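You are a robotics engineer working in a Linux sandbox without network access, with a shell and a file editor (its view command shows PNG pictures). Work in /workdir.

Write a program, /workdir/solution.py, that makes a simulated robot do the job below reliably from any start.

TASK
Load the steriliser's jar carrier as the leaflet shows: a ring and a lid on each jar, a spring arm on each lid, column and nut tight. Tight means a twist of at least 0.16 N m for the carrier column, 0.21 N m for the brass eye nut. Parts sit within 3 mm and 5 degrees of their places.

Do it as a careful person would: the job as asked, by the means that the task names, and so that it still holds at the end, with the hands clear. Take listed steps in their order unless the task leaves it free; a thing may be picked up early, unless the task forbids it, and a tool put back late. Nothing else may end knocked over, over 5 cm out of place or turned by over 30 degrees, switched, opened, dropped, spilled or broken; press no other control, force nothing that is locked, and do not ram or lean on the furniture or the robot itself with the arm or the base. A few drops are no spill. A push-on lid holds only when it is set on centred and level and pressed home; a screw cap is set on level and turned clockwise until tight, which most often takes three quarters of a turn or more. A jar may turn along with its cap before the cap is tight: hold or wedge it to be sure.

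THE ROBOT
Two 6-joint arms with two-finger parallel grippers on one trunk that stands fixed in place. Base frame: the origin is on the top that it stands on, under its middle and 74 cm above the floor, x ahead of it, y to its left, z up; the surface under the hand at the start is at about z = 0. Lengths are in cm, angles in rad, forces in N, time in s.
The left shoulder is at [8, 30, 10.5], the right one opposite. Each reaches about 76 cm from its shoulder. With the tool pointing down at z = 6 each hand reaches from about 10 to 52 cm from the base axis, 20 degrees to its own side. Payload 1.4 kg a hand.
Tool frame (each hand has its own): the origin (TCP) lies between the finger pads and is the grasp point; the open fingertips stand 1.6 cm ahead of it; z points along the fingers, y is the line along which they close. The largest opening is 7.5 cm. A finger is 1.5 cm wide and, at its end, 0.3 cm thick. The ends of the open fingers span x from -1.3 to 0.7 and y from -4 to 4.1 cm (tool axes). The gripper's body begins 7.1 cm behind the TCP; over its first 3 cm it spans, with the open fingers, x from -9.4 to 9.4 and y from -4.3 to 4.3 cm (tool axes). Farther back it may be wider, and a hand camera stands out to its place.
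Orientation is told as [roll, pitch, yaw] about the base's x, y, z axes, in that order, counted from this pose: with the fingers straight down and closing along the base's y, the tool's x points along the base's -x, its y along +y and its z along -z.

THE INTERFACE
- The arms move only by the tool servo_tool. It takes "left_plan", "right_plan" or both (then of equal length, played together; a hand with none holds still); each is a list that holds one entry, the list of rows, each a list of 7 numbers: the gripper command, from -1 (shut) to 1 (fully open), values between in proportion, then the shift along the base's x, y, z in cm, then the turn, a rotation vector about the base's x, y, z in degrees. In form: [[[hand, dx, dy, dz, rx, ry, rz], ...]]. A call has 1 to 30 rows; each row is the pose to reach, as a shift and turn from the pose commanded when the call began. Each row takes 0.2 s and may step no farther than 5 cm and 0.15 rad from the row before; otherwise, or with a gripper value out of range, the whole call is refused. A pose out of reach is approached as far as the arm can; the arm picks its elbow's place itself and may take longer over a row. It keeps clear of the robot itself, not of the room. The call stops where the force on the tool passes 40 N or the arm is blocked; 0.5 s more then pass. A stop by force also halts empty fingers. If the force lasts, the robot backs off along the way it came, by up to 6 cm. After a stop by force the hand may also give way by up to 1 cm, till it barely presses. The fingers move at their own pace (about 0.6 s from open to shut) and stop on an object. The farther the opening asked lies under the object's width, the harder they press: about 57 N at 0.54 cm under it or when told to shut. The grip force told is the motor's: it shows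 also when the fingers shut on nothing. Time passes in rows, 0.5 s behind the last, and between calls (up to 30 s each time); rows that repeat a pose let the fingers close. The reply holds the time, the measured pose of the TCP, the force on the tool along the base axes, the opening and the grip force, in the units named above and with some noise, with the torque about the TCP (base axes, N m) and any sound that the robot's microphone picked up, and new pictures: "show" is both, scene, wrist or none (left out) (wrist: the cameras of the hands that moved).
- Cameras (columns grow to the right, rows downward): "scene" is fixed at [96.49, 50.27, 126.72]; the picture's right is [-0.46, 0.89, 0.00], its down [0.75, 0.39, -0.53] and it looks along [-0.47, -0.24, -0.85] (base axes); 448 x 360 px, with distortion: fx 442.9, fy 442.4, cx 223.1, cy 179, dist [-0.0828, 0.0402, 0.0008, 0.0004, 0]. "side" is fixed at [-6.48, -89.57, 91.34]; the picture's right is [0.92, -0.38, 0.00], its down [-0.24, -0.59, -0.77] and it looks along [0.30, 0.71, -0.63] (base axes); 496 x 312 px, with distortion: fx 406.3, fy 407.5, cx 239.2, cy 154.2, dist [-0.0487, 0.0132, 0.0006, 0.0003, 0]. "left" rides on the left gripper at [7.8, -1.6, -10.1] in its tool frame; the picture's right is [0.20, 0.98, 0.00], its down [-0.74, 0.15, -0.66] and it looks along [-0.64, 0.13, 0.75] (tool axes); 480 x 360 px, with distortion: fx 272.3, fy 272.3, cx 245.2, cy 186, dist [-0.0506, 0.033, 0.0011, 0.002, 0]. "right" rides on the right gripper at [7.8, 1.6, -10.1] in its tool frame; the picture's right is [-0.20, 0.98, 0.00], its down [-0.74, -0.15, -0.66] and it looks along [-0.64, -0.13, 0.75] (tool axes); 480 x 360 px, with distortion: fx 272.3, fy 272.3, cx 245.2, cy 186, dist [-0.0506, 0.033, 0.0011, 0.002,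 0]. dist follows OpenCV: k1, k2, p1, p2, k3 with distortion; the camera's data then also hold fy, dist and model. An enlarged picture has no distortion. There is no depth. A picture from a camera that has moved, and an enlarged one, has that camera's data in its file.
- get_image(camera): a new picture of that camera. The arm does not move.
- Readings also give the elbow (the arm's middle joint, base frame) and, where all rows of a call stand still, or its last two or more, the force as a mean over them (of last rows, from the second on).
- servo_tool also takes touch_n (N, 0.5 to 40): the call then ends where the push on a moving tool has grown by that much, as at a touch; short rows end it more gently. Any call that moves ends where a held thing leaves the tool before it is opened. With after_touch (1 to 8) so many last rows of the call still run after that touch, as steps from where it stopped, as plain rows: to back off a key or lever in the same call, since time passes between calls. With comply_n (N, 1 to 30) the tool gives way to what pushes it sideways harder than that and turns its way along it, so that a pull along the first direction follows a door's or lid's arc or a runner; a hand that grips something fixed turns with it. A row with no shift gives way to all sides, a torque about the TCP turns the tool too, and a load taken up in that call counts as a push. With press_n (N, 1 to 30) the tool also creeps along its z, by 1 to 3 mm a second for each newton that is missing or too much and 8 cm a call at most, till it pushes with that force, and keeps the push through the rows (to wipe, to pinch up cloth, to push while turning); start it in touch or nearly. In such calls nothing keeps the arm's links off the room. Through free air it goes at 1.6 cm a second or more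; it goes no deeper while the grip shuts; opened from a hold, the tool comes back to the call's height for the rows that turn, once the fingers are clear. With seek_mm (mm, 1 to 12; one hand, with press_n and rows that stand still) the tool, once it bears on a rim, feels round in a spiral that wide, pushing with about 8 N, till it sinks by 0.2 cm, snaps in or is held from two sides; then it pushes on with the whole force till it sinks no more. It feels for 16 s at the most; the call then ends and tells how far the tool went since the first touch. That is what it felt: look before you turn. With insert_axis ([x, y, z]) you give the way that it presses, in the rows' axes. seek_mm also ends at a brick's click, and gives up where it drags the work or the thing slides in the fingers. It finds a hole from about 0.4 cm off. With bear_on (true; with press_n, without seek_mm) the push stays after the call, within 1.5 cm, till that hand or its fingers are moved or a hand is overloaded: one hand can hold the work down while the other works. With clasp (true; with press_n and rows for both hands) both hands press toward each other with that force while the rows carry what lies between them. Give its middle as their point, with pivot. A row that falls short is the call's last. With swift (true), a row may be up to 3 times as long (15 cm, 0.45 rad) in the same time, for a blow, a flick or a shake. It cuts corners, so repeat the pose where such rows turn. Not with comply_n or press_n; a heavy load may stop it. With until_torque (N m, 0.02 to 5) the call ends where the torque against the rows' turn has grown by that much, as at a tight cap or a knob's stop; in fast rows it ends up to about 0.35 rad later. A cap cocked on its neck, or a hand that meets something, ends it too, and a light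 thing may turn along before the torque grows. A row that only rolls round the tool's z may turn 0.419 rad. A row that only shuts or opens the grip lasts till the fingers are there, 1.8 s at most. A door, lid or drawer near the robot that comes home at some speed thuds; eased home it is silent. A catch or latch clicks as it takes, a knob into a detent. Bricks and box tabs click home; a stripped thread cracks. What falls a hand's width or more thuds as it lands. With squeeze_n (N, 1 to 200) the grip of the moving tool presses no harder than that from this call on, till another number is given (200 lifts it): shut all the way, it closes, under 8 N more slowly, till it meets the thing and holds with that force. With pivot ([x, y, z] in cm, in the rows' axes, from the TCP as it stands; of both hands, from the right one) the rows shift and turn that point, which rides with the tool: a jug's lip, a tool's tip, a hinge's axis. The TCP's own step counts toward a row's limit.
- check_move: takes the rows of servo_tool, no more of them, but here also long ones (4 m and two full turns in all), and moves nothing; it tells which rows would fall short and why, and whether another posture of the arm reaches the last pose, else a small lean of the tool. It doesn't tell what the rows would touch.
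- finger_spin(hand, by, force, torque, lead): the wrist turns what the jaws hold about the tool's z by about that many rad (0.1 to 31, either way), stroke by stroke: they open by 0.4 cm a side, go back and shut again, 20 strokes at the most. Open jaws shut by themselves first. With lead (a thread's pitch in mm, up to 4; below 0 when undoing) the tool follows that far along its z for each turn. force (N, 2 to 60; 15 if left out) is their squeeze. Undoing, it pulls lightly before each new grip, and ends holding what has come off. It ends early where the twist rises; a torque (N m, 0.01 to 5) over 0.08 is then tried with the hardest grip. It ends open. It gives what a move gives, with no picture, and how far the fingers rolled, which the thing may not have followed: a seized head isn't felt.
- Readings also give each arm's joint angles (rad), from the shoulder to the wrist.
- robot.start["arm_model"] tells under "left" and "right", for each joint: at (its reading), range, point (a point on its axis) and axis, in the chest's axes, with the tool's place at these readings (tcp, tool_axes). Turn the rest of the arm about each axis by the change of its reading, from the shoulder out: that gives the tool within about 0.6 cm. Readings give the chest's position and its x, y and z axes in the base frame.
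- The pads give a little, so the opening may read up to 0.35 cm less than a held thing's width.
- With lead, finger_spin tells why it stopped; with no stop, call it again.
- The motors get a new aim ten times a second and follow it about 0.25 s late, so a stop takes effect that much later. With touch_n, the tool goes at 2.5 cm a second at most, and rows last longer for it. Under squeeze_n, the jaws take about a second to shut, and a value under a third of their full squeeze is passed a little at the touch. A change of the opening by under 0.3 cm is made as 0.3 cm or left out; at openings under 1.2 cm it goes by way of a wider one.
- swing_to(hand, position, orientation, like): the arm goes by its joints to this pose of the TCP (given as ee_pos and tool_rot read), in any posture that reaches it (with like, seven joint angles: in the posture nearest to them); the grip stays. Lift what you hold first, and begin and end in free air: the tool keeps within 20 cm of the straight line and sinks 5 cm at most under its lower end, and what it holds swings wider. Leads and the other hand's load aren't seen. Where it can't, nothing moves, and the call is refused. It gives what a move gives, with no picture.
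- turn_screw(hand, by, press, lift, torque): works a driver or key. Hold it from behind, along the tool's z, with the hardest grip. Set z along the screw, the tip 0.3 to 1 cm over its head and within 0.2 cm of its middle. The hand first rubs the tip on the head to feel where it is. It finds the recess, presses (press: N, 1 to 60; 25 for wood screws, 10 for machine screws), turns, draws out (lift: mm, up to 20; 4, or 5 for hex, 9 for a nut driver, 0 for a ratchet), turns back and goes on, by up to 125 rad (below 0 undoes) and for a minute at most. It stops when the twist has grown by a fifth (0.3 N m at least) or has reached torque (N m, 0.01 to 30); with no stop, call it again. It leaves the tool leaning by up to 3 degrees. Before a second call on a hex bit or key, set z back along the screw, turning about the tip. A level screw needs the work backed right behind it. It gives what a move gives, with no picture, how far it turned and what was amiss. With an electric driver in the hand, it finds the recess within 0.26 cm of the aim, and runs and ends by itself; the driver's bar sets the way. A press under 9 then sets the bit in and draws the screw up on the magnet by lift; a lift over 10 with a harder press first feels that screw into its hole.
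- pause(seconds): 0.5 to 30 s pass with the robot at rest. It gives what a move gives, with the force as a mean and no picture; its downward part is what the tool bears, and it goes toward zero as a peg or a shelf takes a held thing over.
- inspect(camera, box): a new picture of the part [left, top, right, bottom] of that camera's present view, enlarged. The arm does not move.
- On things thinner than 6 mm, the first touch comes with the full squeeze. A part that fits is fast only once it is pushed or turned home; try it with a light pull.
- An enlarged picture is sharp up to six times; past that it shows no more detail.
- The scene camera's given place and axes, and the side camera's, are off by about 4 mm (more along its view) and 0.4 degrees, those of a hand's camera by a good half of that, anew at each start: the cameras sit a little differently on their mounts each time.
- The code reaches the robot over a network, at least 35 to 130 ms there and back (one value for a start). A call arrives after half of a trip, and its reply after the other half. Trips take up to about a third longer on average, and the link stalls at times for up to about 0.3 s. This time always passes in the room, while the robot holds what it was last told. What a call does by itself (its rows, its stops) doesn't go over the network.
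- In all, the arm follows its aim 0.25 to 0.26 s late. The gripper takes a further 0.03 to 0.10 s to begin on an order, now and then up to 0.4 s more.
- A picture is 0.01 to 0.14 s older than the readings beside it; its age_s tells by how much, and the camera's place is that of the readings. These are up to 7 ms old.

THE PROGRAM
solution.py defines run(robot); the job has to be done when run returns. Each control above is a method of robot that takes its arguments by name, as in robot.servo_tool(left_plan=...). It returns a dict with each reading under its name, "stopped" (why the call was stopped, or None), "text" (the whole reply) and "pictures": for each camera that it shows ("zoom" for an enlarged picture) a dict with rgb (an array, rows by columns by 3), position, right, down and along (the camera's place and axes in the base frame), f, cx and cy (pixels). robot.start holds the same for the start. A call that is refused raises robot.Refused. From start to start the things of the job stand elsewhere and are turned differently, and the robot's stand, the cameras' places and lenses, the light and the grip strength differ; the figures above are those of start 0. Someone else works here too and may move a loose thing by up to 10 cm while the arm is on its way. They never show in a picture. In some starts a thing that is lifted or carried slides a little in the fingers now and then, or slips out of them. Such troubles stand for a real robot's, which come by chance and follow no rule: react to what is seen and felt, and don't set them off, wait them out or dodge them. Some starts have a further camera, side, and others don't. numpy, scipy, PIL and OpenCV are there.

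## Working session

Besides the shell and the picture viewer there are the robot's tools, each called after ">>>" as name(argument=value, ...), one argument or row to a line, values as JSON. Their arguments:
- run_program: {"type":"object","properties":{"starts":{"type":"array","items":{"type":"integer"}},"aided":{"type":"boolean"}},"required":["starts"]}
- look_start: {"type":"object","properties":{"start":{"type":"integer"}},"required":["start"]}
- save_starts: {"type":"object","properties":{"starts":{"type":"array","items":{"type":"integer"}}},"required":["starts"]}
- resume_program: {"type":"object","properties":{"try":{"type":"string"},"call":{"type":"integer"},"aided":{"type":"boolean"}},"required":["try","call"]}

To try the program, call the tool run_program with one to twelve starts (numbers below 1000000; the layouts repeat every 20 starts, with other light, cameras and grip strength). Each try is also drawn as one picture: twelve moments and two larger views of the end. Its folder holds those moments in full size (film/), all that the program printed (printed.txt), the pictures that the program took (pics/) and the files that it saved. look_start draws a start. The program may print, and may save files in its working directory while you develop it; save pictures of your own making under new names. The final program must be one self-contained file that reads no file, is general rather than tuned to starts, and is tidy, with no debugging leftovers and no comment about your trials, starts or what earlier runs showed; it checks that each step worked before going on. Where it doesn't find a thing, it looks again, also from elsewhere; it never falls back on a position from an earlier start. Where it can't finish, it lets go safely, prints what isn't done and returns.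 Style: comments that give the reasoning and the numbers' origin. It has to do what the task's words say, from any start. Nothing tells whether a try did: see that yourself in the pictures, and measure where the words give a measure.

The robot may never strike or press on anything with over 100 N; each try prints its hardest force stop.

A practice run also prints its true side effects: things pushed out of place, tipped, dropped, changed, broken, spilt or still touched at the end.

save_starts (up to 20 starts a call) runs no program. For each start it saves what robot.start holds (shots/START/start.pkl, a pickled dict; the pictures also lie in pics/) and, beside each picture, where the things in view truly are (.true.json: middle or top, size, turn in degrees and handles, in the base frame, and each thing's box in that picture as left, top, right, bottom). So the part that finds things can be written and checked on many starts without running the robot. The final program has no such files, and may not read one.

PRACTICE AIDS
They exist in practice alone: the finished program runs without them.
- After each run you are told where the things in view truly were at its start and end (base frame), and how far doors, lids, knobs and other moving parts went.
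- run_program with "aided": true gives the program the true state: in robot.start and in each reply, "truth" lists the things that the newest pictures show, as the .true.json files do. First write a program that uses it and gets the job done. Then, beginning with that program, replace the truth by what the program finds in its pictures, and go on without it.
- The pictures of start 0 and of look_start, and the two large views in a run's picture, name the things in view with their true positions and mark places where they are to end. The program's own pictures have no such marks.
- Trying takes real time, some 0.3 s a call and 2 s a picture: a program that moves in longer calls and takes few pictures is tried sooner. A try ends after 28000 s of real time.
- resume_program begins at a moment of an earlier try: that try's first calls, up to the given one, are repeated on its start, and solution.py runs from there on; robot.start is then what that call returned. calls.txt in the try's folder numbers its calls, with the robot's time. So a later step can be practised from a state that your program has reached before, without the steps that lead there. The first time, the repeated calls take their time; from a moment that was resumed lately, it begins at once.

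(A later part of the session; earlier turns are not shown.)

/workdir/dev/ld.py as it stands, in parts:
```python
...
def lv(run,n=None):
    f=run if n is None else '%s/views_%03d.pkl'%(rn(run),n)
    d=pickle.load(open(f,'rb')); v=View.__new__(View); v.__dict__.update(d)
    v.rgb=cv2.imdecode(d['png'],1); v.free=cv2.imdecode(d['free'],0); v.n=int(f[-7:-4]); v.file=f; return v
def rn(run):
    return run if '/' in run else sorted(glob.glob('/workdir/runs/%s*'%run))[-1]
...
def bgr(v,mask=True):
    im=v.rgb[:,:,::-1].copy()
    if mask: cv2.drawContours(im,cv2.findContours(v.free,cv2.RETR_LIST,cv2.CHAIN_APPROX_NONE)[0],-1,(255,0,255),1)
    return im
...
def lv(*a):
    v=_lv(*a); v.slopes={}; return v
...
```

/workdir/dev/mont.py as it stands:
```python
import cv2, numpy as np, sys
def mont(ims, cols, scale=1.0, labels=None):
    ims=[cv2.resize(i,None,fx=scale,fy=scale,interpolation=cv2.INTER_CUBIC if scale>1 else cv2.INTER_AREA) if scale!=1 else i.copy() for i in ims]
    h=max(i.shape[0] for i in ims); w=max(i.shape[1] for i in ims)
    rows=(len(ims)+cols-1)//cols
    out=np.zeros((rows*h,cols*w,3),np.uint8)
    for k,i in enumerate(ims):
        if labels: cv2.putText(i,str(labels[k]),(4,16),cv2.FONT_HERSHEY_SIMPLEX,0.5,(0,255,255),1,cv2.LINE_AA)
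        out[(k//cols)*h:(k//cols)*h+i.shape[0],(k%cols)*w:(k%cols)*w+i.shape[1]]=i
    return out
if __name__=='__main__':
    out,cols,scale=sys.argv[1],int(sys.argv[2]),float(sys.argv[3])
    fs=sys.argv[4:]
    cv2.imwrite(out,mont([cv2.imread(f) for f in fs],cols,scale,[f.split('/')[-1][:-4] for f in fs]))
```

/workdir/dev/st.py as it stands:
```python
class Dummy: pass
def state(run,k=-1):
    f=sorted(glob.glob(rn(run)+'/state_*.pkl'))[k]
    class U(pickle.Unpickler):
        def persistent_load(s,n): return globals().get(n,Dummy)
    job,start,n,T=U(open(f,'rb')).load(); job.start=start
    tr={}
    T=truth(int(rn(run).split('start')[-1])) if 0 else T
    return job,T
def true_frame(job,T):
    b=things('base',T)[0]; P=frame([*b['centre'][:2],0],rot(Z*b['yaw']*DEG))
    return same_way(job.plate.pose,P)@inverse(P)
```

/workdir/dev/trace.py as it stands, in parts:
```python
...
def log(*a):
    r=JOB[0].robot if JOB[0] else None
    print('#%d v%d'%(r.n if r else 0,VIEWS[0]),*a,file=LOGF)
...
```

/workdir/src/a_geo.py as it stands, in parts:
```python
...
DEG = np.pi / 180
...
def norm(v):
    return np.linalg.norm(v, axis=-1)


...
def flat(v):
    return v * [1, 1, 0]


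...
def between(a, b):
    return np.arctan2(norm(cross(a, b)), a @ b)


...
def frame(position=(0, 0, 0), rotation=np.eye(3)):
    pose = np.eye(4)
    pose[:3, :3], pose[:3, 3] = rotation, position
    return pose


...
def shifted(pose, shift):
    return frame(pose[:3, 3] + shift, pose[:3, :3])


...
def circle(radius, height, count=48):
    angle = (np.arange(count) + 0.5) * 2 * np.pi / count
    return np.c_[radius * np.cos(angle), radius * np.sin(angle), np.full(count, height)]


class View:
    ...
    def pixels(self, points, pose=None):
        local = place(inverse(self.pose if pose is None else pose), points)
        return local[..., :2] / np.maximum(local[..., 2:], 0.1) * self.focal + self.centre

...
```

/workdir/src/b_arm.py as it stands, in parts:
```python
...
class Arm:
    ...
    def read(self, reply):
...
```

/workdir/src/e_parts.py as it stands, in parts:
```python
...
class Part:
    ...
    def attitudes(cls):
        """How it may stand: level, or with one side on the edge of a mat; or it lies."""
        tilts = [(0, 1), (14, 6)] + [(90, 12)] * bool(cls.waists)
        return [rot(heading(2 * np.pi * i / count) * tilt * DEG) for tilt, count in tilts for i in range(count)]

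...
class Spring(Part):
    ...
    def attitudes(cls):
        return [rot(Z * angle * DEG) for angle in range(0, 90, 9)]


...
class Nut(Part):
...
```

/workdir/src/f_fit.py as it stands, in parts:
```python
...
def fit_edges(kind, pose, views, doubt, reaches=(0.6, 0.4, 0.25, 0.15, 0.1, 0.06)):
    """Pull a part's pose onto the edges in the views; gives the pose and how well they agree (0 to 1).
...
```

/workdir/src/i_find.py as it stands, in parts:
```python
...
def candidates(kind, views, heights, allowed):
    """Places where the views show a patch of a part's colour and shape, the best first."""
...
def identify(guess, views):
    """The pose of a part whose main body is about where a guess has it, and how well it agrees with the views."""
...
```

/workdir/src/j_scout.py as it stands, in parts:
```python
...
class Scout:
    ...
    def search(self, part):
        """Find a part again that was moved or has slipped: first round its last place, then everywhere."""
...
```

```bash
cd /workdir; cat > dev/t13.py <<'E'
exec(open('/workdir/dev/ld.py').read()); exec(open('/workdir/dev/st.py').read())
import re,time
mode=sys.argv[1]; out=[]
if 'b' in mode: Nut.solids=[(1.45,0,3.4),(1.2,3.4,4.4)]
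if 'k' in mode:
    def best_fit(kind, poses, views, doubt):
        if len(poses) > 3:
            rough = [fit_edges(kind, pose, views, doubt, (0.9, 0.6, 0.35, 0.2)) for pose in poses]
            poses = [pose for pose, _ in sorted(rough, key=lambda fit: -fit[1])[:3+len(poses)//20]]
        return max((fit_edges(kind, pose, views, doubt) for pose in poses), key=lambda fit: fit[1])
if 'w' in mode or 'W' in mode:
    _sh=showing
    def showing(kind,table,pose,view):
        t,p,x,n,l=_sh(kind,table,pose,view)
        if view.focal[0]<300 or 'W' in mode: l=l*np.where(t[:,0],1,.25)
        return t,p,x,n,l
t0=time.time()
for run in sorted(d[14:] for d in glob.glob('/workdir/runs/040*')+glob.glob('/workdir/runs/037*')):
    L=open(rn(run)+'/log.txt').read().split('FILL 1 ')[0].split('\n'); n0=int([l for l in L if 'SURVEY' in l][0].split()[1][1:])
    m=[m for l in L if (m:=re.search(r'v(\d+) +confirm (eye nut) (True|False) [\d.]+ \[([^\]]*)\].*err \[([^\]]*)\] true tilt (\d+)',l))][0]
    vs=[v for v in [lv(run,n) for n in range(n0+1,n0+21)] if v.focal[0]<300]; v=lv(run,int(m[1])); c=np.array(m[4].split(),float)-np.array(m[5].split(),float)
    p=min([p for s,p in candidates(Nut,vs,[Nut.level],1)],key=lambda p:norm(p-c)); usual=Nut(frame(rotation=Nut.attitudes()[0])); rng=np.random.default_rng(0)
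    for i in range(2):
        pose,s0=identify(Nut(shifted(usual.pose,p+i*flat(rng.normal(size=3))*.5-usual.bulk)),vs); e0=norm(Nut(pose).middle-c)
        pose,s=identify(Nut(pose),vs+[v]); pose,s2=fit_edges(Nut,pose,[v],[.3]*3+[.05]*3)
        out.append((run[-2:],s0,s,s2,e0,norm(Nut(pose).middle-c),abs(between(pose[:3,2],Z)/DEG-int(m[6]))))
r=np.array([x[1:] for x in out]); print(mode,len(r),'first wrong',(r[:,3]>1).sum(),'then wrong',((r[:,4]>.8)|(r[:,5]>7)).sum(),'scores',*[np.percentile(r[:,i],[0,10,50]) for i in range(3)],round(time.time()-t0))
print('   ',[(x[0],np.round(x[1:],2).tolist()) for x in out if x[5]>.8 or x[6]>7])
E
ulimit -v 1900000; ( (for m in - bw; do timeout 280 python3 dev/t13.py $m; done) > /tmp/o1 2>&1 & (for m in b bwk; do timeout 280 python3 dev/t13.py $m; done) > /tmp/o2 2>&1; wait); cat /tmp/o1 /tmp/o2
```

```text
- 44 first wrong 23 then wrong 20 scores [0.41 0.47 0.59] [0.39 0.42 0.5 ] [0.15 0.22 0.53] 167
    [('41', [0.68, 0.48, 0.15, 2.21, 2.22, 25.49]), ('41', [0.68, 0.5, 0.24, 1.93, 1.88, 24.21]), ('45', [0.63, 0.4, 0.24, 2.15, 1.85, 25.9]), ('45', [0.53, 0.43, 0.37, 1.09, 1.7, 28.48]), ('46', [0.58, 0.48, 0.28, 2.18, 2.27, 27.16]), ('47', [0.51, 0.39, 0.3, 0.93, 1.3, 23.21]), ('47', [0.51, 0.39, 0.3, 0.94, 1.31, 23.69]), ('51', [0.57, 0.47, 0.28, 2.09, 2.3, 25.55]), ('51', [0.54, 0.47, 0.27, 1.93, 2.27, 25.69]), ('66', [0.45, 0.42, 0.22, 1.45, 2.2, 24.83]), ('66', [0.46, 0.42, 0.22, 1.51, 2.2, 24.74]), ('67', [0.6, 0.47, 0.3, 1.52, 1.39, 24.26]), ('67', [0.6, 0.47, 0.29, 1.69, 1.42, 24.15]), ('72', [0.53, 0.42, 0.21, 2.12, 2.26, 23.73]), ('72', [0.51, 0.42, 0.21, 2.11, 2.24, 23.59]), ('75', [0.61, 0.51, 0.28, 1.16, 1.24, 26.39]), ('75', [0.61, 0.5, 0.28, 1.15, 1.24, 26.28]), ('76', [0.59, 0.52, 0.38, 0.89, 1.33, 0.18]), ('82', [0.6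, 0.48, 0.23, 0.88, 1.17, 0.31]), ('82', [0.6, 0.47, 0.22, 1.18, 1.17, 0.81])]
bw 44 first wrong 10 then wrong 6 scores [0.43 0.47 0.57] [0.28 0.44 0.54] [0.18 0.31 0.57] 182
    [('45', [0.62, 0.44, 0.27, 2.12, 1.87, 24.13]), ('45', [0.44, 0.44, 0.31, 1.76, 1.13, 23.69]), ('62', [0.43, 0.28, 0.18, 0.81, 0.91, 0.49]), ('62', [0.43, 0.31, 0.22, 0.83, 1.66, 0.45]), ('72', [0.5, 0.35, 0.32, 2.37, 1.66, 88.83]), ('72', [0.5, 0.36, 0.31, 2.34, 1.77, 89.42])]
b 44 first wrong 15 then wrong 7 scores [0.46 0.52 0.6 ] [0.35 0.48 0.56] [0.17 0.3  0.57] 166
    [('45', [0.63, 0.52, 0.3, 2.13, 1.76, 25.28]), ('45', [0.59, 0.52, 0.3, 1.69, 1.38, 23.49]), ('51', [0.57, 0.47, 0.3, 2.36, 2.37, 25.36]), ('62', [0.46, 0.35, 0.21, 0.87, 0.75, 25.58]), ('62', [0.46, 0.35, 0.21, 0.87, 0.75, 25.53]), ('72', [0.53, 0.42, 0.17, 2.15, 2.24, 2.18]), ('72', [0.53, 0.42, 0.19, 2.15, 2.29, 25.91])]
bwk 44 first wrong 9 then wrong 6 scores [0.43 0.47 0.57] [0.28 0.44 0.54] [0.18 0.31 0.57] 192
    [('45', [0.62, 0.44, 0.27, 2.12, 1.87, 24.13]), ('45', [0.44, 0.44, 0.31, 1.76, 1.13, 23.69]), ('62', [0.43, 0.28, 0.18, 0.81, 0.91, 0.49]), ('62', [0.43, 0.31, 0.22, 0.83, 1.66, 0.45]), ('72', [0.5, 0.35, 0.32, 2.37, 1.66, 88.83]), ('72', [0.5, 0.36, 0.31, 2.34, 1.77, 89.42])]
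```

```bash
cd /workdir; cat > dev/t14.py <<'E'
exec(open('/workdir/dev/ld.py').read()); exec(open('/workdir/dev/st.py').read())
import re,time
Nut.solids=[(1.45,0,3.4),(1.2,3.4,4.4)]; ims=[];LL=[]
for run in ('037_start45','037_start51','037_start62','040_start72'):
    L=open(rn(run)+'/log.txt').read().split('FILL 1 ')[0].split('\n'); n0=int([l for l in L if 'SURVEY' in l][0].split()[1][1:])
    m=[m for l in L if (m:=re.search(r'v(\d+) +confirm (eye nut) (True|False) [\d.]+ \[([^\]]*)\].*err \[([^\]]*)\] true tilt (\d+)',l))][0]
    vs=[v for v in [lv(run,n) for n in range(n0+1,n0+21)] if v.focal[0]<300]; v=lv(run,int(m[1])); c=np.array(m[4].split(),float)-np.array(m[5].split(),float)
    p=min([p for s,p in candidates(Nut,vs,[Nut.level],1)],key=lambda p:norm(p-c)); usual=Nut(frame(rotation=Nut.attitudes()[0]))
    used=[]; _b=best_fit
    def best_fit(k,p,vv,d): used[:]=vv; return _b(k,p,vv,d)
    pose,s0=identify(Nut(shifted(usual.pose,p-usual.bulk)),vs); print(run,p,c,Nut(pose).middle,s0); best_fit=_b
    for w in used+[v]:
        Nut.hull0=Nut.hull; u=w.pixels(c+circle(3.6,0)); 
        im=bgr(w,0); cc=(u.min(0)+u.max(0))/2; N=280; s=N/np.ptp(u,axis=0).max(); M=np.array([[s,0,N/2-s*cc[0]],[0,s,N/2-s*cc[1]]]); im=cv2.warpAffine(im,M,(N,N),flags=cv2.INTER_CUBIC)
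        t,_,px,_,_=showing(Nut,np.r_[Nut.outline,Nut.details],pose,w)
        for q,tt in zip(px,t[:,0]): cv2.circle(im,tuple((16*(M@np.r_[q,1])).round().astype(int)),16,(255,255,0) if tt else (255,0,255),-1,cv2.LINE_AA,4)
        ims.append(im); LL.append(run[-2:])
cv2.imwrite('/workdir/v/a.png',mont(ims,4,1,LL))
E
python3 dev/t14.py
```

```text
037_start45 [39.5 -3.   1.8] [39.17 -4.24  2.2 ] [40.43 -2.64  1.55] 0.6340127892909625
037_start51 [ 51.  -27.5   1.8] [ 51.02 -28.35   1.4 ] [ 52.38 -26.51   0.81] 0.573867124121612
037_start62 [60.5 -8.5  1.8] [60.96 -7.8   1.4 ] [60.18 -8.19  1.41] 0.45553507566259055
040_start72 [ 48.5 -29.    1.8] [ 47.28 -29.78   2.2 ] [ 49.24 -28.99   1.85] 0.5254039174814239
```

View /workdir/v/a.png

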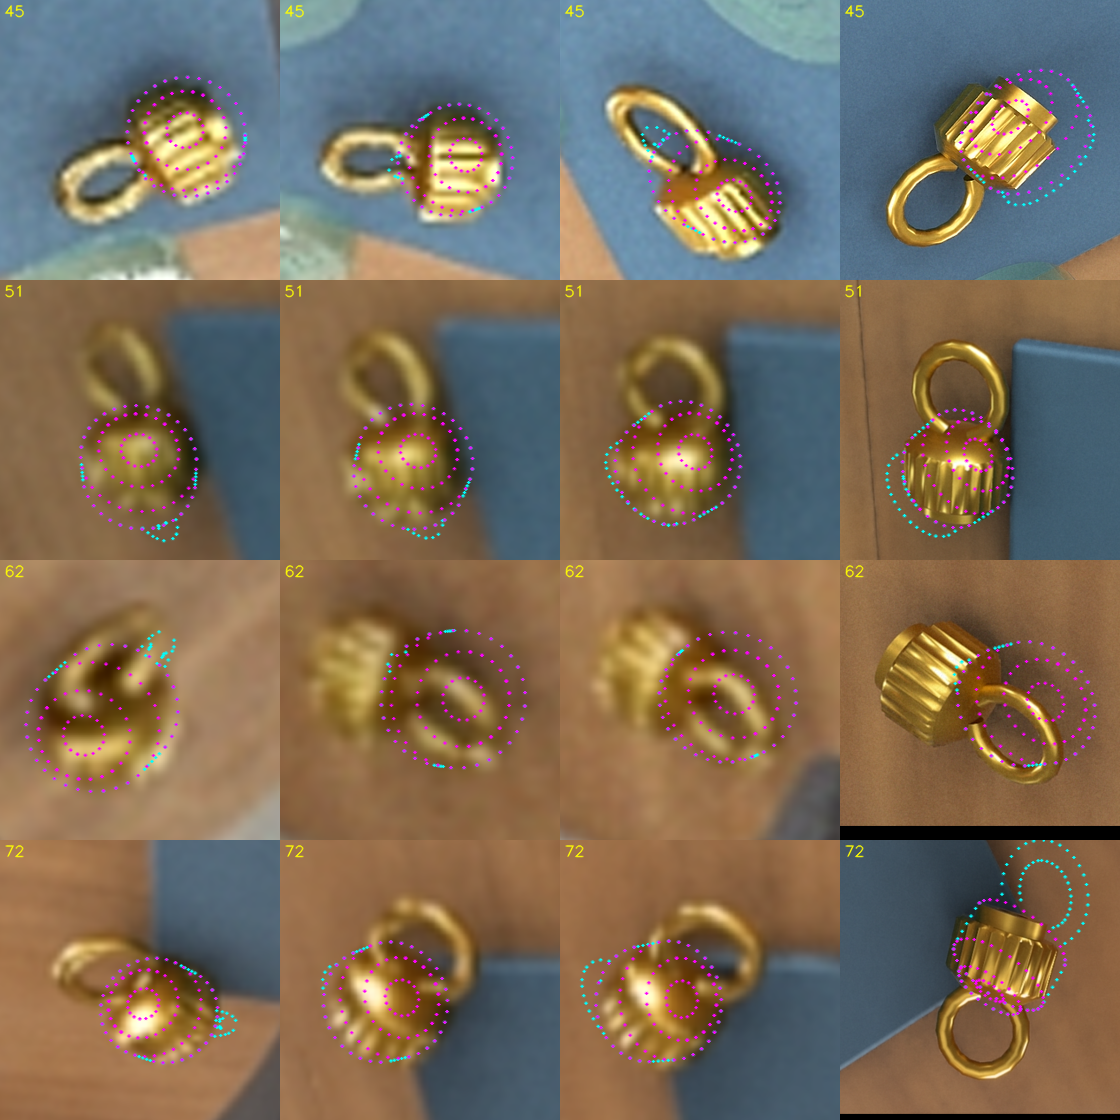

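```bash
cd /workdir; ls; wc -l src/*.py; cat src/e_parts.py
```

```text
bak
dev
pics
runs
shots
solution.py
src
start0
v
   182 src/a_geo.py
   332 src/b_arm.py
    94 src/c_plate.py
    36 src/d_calibrate.py
   355 src/e_parts.py
   137 src/f_fit.py
   142 src/g_room.py
   125 src/i_find.py
   269 src/j_scout.py
   462 src/k_job.py
    16 src/l_run.py
  2150 total


# ---------------------------------------------------------------- the parts

def edges(points, tangents, first, second, crease):
    """Samples of a shape's edges: point, tangent, the normals of the two faces, and whether it
    shows anywhere (a crease) or only on the outline."""
    columns = np.broadcast_arrays(*(np.asarray(a, float) for a in (points, tangents, first, second)))
    table = np.concatenate(columns, -1).reshape(-1, 12)
    return np.c_[table, np.full(len(table), crease)]


def rim(radius, height, first, second, crease=False, count=48):
    """A round edge between two faces, whose normals are given as (outward, upward)."""
    out = circle(1, 0, count)
    return edges(out * radius + Z * height, cross(Z, out),
                 out * first[0] + Z * first[1], out * second[0] + Z * second[1], crease)


def wall(radius, low, high, rows, sides=48, crease=False):
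    """The upright edges of a prism; with many sides, the outline of a cylinder."""
    out = circle(1, 0, sides)
    heights = np.linspace(low, high, 2 * rows + 1)[1::2, None, None]
    half = rot(Z * np.pi / sides)
    return edges(out * radius + Z * heights, Z, out @ half, out @ half.T, crease)


def bar(start, end, first, second, count, crease=False):
    start, end = np.array(start, float), np.array(end, float)
    return edges(np.linspace(start, end, 2 * count + 1)[1::2], unit(end - start), first, second, crease)


def moved(table, pose):
    vectors = table[:, :12].reshape(-1, 4, 3) @ pose[:3, :3].T
    vectors[:, 0] += pose[:3, 3]
    return np.c_[vectors.reshape(-1, 12), table[:, 12]]


def repeated(table, times):
    return np.concatenate([moved(table, frame(rotation=rot(Z * 2 * np.pi * i / times))) for i in range(times)])


OUT, IN, UP, UNDER = (1, 0), (-1, 0), (0, 1), (0, -1)


class Part:
    """A thing on the table. Its pose has the origin in the middle of its foot and z along its axis.

    The sizes were measured in enlarged pictures."""
    name, radius, height = "", 0.0, 0.0
    weight = 0.0  # N, from how far the wrist sags under it
    tint = (0, 0, 0)  # the mix of log red, green and blue that is higher inside the outline than round it
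    outline = details = np.empty((0, 13))
    core = (0, 0, 0)  # a cylinder (radius, from, to) inside it that may hide its own edges
    count, level = 1, 0.0  # how many there are, and how high over the table their colour shows best
    slope = 0.15  # how far (rad) it may rest off the tilts that attitudes() lists, as on the edge of a mat
    sure = 0.22  # its edges agree at least this well with a picture of it, and half as well with bare ground
    # How it is taken: across this width with this force, the fingertips reaching down to
    # `tips` above its foot, and the pads' middle, `inset` behind the tips, on its axis.
    width = squeeze = tips = inset = 0.0
    spare = 2.2  # how much wider the fingers open
    clear = 2.0  # drawn back this far, they are not yet beside it
    azimuths = range(0, 360, 15)  # the hand's directions round it, in degrees
    offsets = (0.0,)  # how far the TCP lies beside its axis, along the line of closing
    waists = ()  # where along it it is taken if it lies on its side, the best first
    totter = 0.0  # from this tilt it rights itself when it is stood up: well under its tipping angle
    base = 0.0  # the radius of what it then stands on
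    thread = tight = 0.0  # how far over its seat its thread takes hold, and the twist (N m) that is asked for
    twist = 0.7  # how much a radian about its axis counts, in cm

    def __init__(self, pose):
        self.pose = pose
        self.proven = False  # whether it has been seen from near by

    @property
    def solids(self):
        """Cylinders (radius, from, to) that contain it."""
        return [(self.radius, 0, self.height)]

    @property
    def middle(self):
        return place(self.pose, Z * self.height / 2)

    @property
    def bulk(self):
        """The middle of its main body."""
        return place(self.pose, Z * np.mean(self.solids[0][1:]))

    @property
    def bottom(self):
        return place(self.pose, np.r_[self.outline, self.details][:, :3])[:, 2].min()

    @property
    def axis(self):
        return self.pose[:3, 2]

    @property
    def hull(self):
        return np.concatenate([circle(radius, height, 12) for radius, *ends in self.solids for height in ends])

    @property
    def surround(self):
        """Points that frame it with a margin of 1.2 cm."""
        offsets = place(self.pose, self.hull) - self.middle
        return self.middle + offsets + 1.2 * unit(offsets)

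    def distance(self, points):
        local, gaps = place(inverse(self.pose), points), []
        for radius, low, high in self.solids:
            beyond = np.stack([norm(local[..., :2]) - radius, np.abs(local[..., 2] - (low + high) / 2) - (high - low) / 2], -1)
            gaps.append(norm(np.maximum(beyond, 0)) + np.minimum(beyond.max(-1), 0))
        return np.min(gaps, 0)

    @staticmethod
    def coloured(red, yellow, light):
        """Whether pixels have its colour, given as log(R / G), log(G / B) and log brightness, against the plate's grey.

        The limits lie halfway to the colours of the table (0.3, 0.35) and of the mats (-0.22, -0.15)."""
        raise NotImplementedError

    @classmethod
    def covers(cls, x, y):
        """Its shape from above."""
        return np.hypot(x, y) < cls.radius - 0.2

    @classmethod
    def attitudes(cls):
        """How it may stand: level, or with one side on the edge of a mat; or it lies."""
        tilts = [(0, 1), (14, 6)] + [(90, 12)] * bool(cls.waists)
        return [rot(heading(2 * np.pi * i / count) * tilt * DEG) for tilt, count in tilts for i in range(count)]

    @property
    def lies(self):
        return self.axis[2] < 0.7

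    @staticmethod
    def tool_at(height, azimuth, lean):
        """The tool leans about the line along which the fingers close, so that they still meet the part squarely."""
        return frame(Z * height, rot(Z * azimuth) @ rot(-Y * lean) @ DOWN)

    def grip(self, azimuth, lean, offset=0.0):
        # A fingertip is 1.4 cm wide, so its corner dips by 0.7 cm times the sine of the lean.
        height = self.tips + self.inset * np.cos(lean) + 0.7 * np.sin(lean)
        return self.tool_at(height, azimuth, lean) @ frame([0, offset, self.inset - 1.6])

    def grips(self):
        """The ways to take it: what speaks against each, and the tool's pose in the part's axes."""
        if not self.lies:
            return [(lean / 25 + (lean / 40) ** 2, self.grip(azimuth * DEG, lean * DEG, offset))
                    for lean in range(0, 51, 10) for azimuth in self.azimuths for offset in self.offsets]
        # The tips reach 0.9 cm past a lying part's axis; less where a finger would meet the table or a mat's edge.
        down = bearing(-Z @ self.pose[:3, :3])
        return [(abs(roll) / 30 + rank / 2 + 6 * (0.9 - past) ** 2,
                 self.tool_at(waist, down + roll * DEG + np.pi * (lean < 0), lean * DEG) @ frame((past - 1.6) * Z))
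                for rank, waist in enumerate(self.waists) for roll in (0, 12, -12, 24, -24) for past in (0.9, 0.6, 0.3)
                for size in (40, 45, 50, 55, 60, 75, 90, 105, 120, 135) for lean in (size, -size)]


class Plate(Part):
    name, radius, height, tint, sure = "carrier base", 10.0, 2.0, (-1, 0, 1), 0.28
    cups = np.array([[4.55, 4.55, PLATE_TOP], [-4.55, 4.55, PLATE_TOP], [-4.55, -4.55, PLATE_TOP], [4.55, -4.55, PLATE_TOP]])
    outline = rim(radius, PLATE_TOP, OUT, UP, True, 96)


class Jar(Part):
    name, radius, height, weight, tint = "jar", 2.7, 7.0, 1.2, (1, -1, 0)
    width, squeeze, tips, inset, waists = 5.4, 25, 3.3, 1.4, (4.6,)
    shoulder, neck, clear = 6.0, 2.0, 3.3
    solids = [(radius, 0, shoulder), (neck, shoulder, height)]
    # The outline is the filling's. From over 60 degrees above, its wall hides behind the mirroring glass.
    outline = np.r_[rim(2.33, 0.5, (0.87, -0.5), UNDER), wall(2.33, 0.5, 4.8, 10), rim(2.33, 4.8, (0.87, -0.5), UP)]
    details = np.r_[rim(2.7, 0.23, OUT, UNDER), wall(2.7, 0, shoulder, 14), rim(2.7, 6.08, OUT, UP),
                    rim(2.04, 6.97, OUT, UP), wall(2.04, shoulder, 7.0, 3)]
    count, level = 4, 3.3

    @staticmethod
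    def coloured(red, yellow, light):
        return red - yellow > 0.35


class Ring(Part):
    name, radius, height, tint = "ring", 2.8, 0.3, (1.0, 0, -0.7)
    width, squeeze, tips, inset, spare, sure = 0.7, 12, -0.15, 0.5, 1.3, 0.45
    hole = 2.1
    offsets = (2.42, -2.42)  # it is taken by its wall, so that it stays round and level
    outline = np.r_[rim(2.8, 0, OUT, UNDER), rim(2.8, 0.3, OUT, UP), rim(2.1, 0, IN, UNDER), rim(2.1, 0.3, IN, UP)]
    count, level = 4, 1.8

    @staticmethod
    def coloured(red, yellow, light):
        return (red > 0.44) & (yellow > 0.3) & (yellow - red < 0.2)

    @classmethod
    def covers(cls, x, y):
        return np.abs(np.hypot(x, y) - 2.45) < 0.35


class Holder(Part):
    """What a part lies ready on: two bars under a ring, a peg under the spring.

    The fingertips may brush it, so it counts a little lower than it is."""
    radius = 3.6

    def __init__(self, part):
        super().__init__(frame(flat(part.middle)))
        self.height = min(part.pose[2, 3], part.level) - 0.3


class Lid(Part):
    name, radius, height, weight, tint = "lid", 2.7, 1.3, 0.3, (-1.5, 3, -1.5)
    width, squeeze, tips, inset = 5.4, 15, 0.1, 0.45
    outline = np.r_[rim(2.7, 0, OUT, UNDER), rim(2.7, 1.08, OUT, UP)]
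    details = np.r_[rim(2.13, 0.8, OUT, UP, True), rim(2.27, 0, OUT, UNDER), rim(1.31, 1.22, OUT, UP, True, 24)]
    count, level = 4, 1.5

    @staticmethod
    def coloured(red, yellow, light):
        return (yellow - red > 0.16) & (red < 0.08)


class Spring(Part):
    name, radius, height, weight, tint = "spring", 7.45, 1.4, 0.5, (0, -0.4, -0.6)
    width, squeeze, tips, inset, twist = 2.8, 30, 0.45, 0.5, 6.0
    azimuths = [angle for angle in Part.azimuths if 30 <= angle % 90 <= 60]  # the camera looks between two arms
    solids = [(radius, 0, 0.28), (1.4, 0, height)]
    outline = repeated(np.r_[bar((1.9, 0.56, 0.28), (5.4, 0.56, 0.28), Y, Z, 8),
                             bar((1.9, -0.56, 0.28), (5.4, -0.56, 0.28), -Y, Z, 8),
                             bar((1.9, 0.56, 0), (5.4, 0.56, 0), Y, -Z, 8),
                             bar((1.9, -0.56, 0), (5.4, -0.56, 0), -Y, -Z, 8),
                             moved(np.r_[rim(1.07, 0.28, OUT, UP, count=18), rim(1.07, 0, OUT, UNDER, count=18)],
                                   frame(6.4 * X))], 4)
    details = np.r_[rim(1.4, 1.4, OUT, UP, True, 32), rim(0.44, 1.4, IN, UP, True, 16)]
    level = 1.3

    @staticmethod
    def coloured(red, yellow, light):
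        return (np.hypot(red - 0.04, yellow) < 0.14) & (light < -0.4)

    @classmethod
    def covers(cls, x, y):
        return (np.minimum(np.abs(x), np.abs(y)) < 0.7) & (np.hypot(x, y) < cls.radius)

    @classmethod
    def attitudes(cls):
        return [rot(Z * angle * DEG) for angle in range(0, 90, 9)]


class Column(Part):
    name, radius, height, weight = "column", 1.45, 10.6, 2.0
    width, squeeze, tips, inset, spare, waists = 2.85, 35, 4.0, 1.4, 1.7, (5.2, 3.4, 1.4)
    thread, tight, sure, clear = 0.3, 0.16, 0.45, 3.3
    body = 6.6
    solids, core = [(radius, 0, body), (0.4, body, height)], (1.2, 0.05, body - 0.05)
    details = np.r_[wall(1.443, 0, body, 14, 6, True),
                    repeated(bar((1.25, -0.72, 0), (1.25, 0.72, 0), X, -Z, 5, True), 6),
                    repeated(bar((1.25, -0.72, body), (1.25, 0.72, body), X, Z, 5, True), 6),
                    wall(0.39, body + 0.8, 10.5, 10), rim(0.3, 10.6, OUT, UP, True, 12)]
    level = 1.9

    @staticmethod
    def coloured(red, yellow, light):
        return (np.hypot(red - 0.02, yellow - 0.02) < 0.12) & (light > -0.7)

    @classmethod
    def covers(cls, x, y):
        return (np.abs(x) < cls.body / 2) & (np.abs(y) < 1.25)

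    @classmethod
    def attitudes(cls):
        return [rot(Z * angle * DEG) @ rot(Y * np.pi / 2) @ rot(Z * spin * DEG)
                for angle in range(0, 360, 15) for spin in (0, 30)] + [np.eye(3), rot(Z * 30 * DEG)]


class ColumnTop(Part):
    """All that shows grey of a standing column: its sides mirror the table."""
    radius, coloured = Column.radius, Column.coloured


class Stud(Part):
    """The top of the column's stud, which still shows when the carrier is loaded."""
    name, radius, height, sure = "column's stud", 0.39, 1.4, 0.4
    details = np.r_[wall(radius, 0, 1.3, 10), rim(0.3, height, OUT, UP, True, 16)]


class Nut(Part):
    name, radius, height, weight, tint = "eye nut", 1.45, 4.4, 0.8, (0, 1, -1)
    width, squeeze, tips, inset, spare, waists = 2.8, 30, 0.35, 0.8, 1.7, (1.25,)
    base, totter, thread, tight = 0.98, 12 * DEG, 0.3, 0.21
    core, sure, slope = (1.3, 0.5, 1.85), 0.38, 0.04
    eye = moved(np.concatenate([rim(1.08 + 0.24 * np.cos(a), 0.24 * np.sin(a), heading(a - np.pi / 16),
                                    heading(a + np.pi / 16), count=32) for a in np.arange(16) * np.pi / 8]),
                frame(3.12 * Z, rot(X * np.pi / 2)))
    outline = np.r_[rim(0.96, 0, OUT, UNDER, count=24), rim(1.4, 0.49, OUT, UNDER, count=32), wall(1.4, 0.49, 1.7, 5),
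                    rim(1.4, 1.7, OUT, (0.6, 0.8), count=32), eye]
    details = np.r_[rim(0.96, 0, UNDER, UNDER, True, 24), rim(0.43, 0, UNDER, UNDER, True, 16),
                    rim(1.4, 0.49, UNDER, OUT, True, 32), rim(1.4, 1.7, (0.6, 0.8), OUT, True, 32)]
    level = 1.8

    @staticmethod
    def coloured(red, yellow, light):
        return (yellow > 0.55) & (yellow - red > 0.2)

    @classmethod
    def attitudes(cls):
        """It lies on its knurl, or has tipped 25 degrees farther onto its eye, or it stands."""
        return ([rot(Z * angle * DEG) @ rot(Y * tilt * DEG) @ rot(Z * spin * DEG) for angle in range(0, 360, 20)
                 for tilt, spin in ((90, 0), (90, 45), (90, 90), (90, 135), (115, 90))]
                + [rot(Z * angle * DEG) for angle in range(0, 180, 30)])


class Seat:
    """A part's place on the plate: where its foot belongs, and how much higher it rests if it misses."""

    def __init__(self, plate, kind, spot, rim_height, under=None):
        self.plate, self.kind, self.spot, self.rim, self.under = plate, kind, np.array(spot), rim_height, under
        self.part = None
        self.shift = np.zeros(3)  # how far the part under it is from where the plate puts it

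    @property
    def pose(self):
        """Level, with x toward a cup."""
        pose = self.plate.pose @ frame(self.spot, rot(Z * np.pi / 4))
        return along(pose, Z, pose[:3, 3] + self.shift)

    def home(self, pose):
        """The seated pose that is nearest to a part's."""
        return same_way(self.pose, pose) if self.kind is Spring else along(pose, Z, self.pose[:3, 3])

    def off(self, part):
        return part.middle - place(self.pose, Z * (part.height / 2 + part.thread))

    def holds(self, part):
        """Whether a part is down in its seat, which leaves it under 2 mm of play.

        One that has missed lies higher, and aslant or well to the side; the limits allow for the pictures' error."""
        off, turn = self.off(part), rotvec(part.pose @ inverse(self.home(part.pose)))
        return norm(flat(off)) < 0.45 and abs(off[2]) < 0.45 and norm(flat(turn)) < 5 * DEG and abs(turn[2]) < 3.5 * DEG

    def poses(self, grip):
        """The poses in which a part that is held with this grip may be put on."""
        if self.kind is Ring:
            return np.array([self.hooked(grip, direction * DEG) for direction in range(0, 360, 15)])
        return self.pose @ spins(4 if self.kind is Spring else 24)

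    def hooked(self, grip, direction, gap=0.3, above=0.2):
        """A ring's pose with its free side dipped round the jar's neck, `gap` off it.

        The inner finger does not fit between ring and neck and has to stay `above` the mouth.
        At 15 degrees the free side then hangs just over the shoulder."""
        pinch = unit(flat(place(grip, 1.1 * Z)))
        ring = frame(rotation=rot(Z * direction) @ rot(-Y * 15 * DEG) @ rot(-Z * bearing(pinch)))
        free_side = flat(place(ring, -Ring.hole * pinch + Z * Ring.height / 2))
        lowest = place(ring @ grip, list(itertools.product((-0.7, 0.7), (-0.7, 0.7), [1.6])))[:, 2].min()
        return shifted(ring, self.pose[:3, 3] - heading(direction) * (Jar.neck + gap) - free_side
                       + Z * (self.rim + above - lowest))
```

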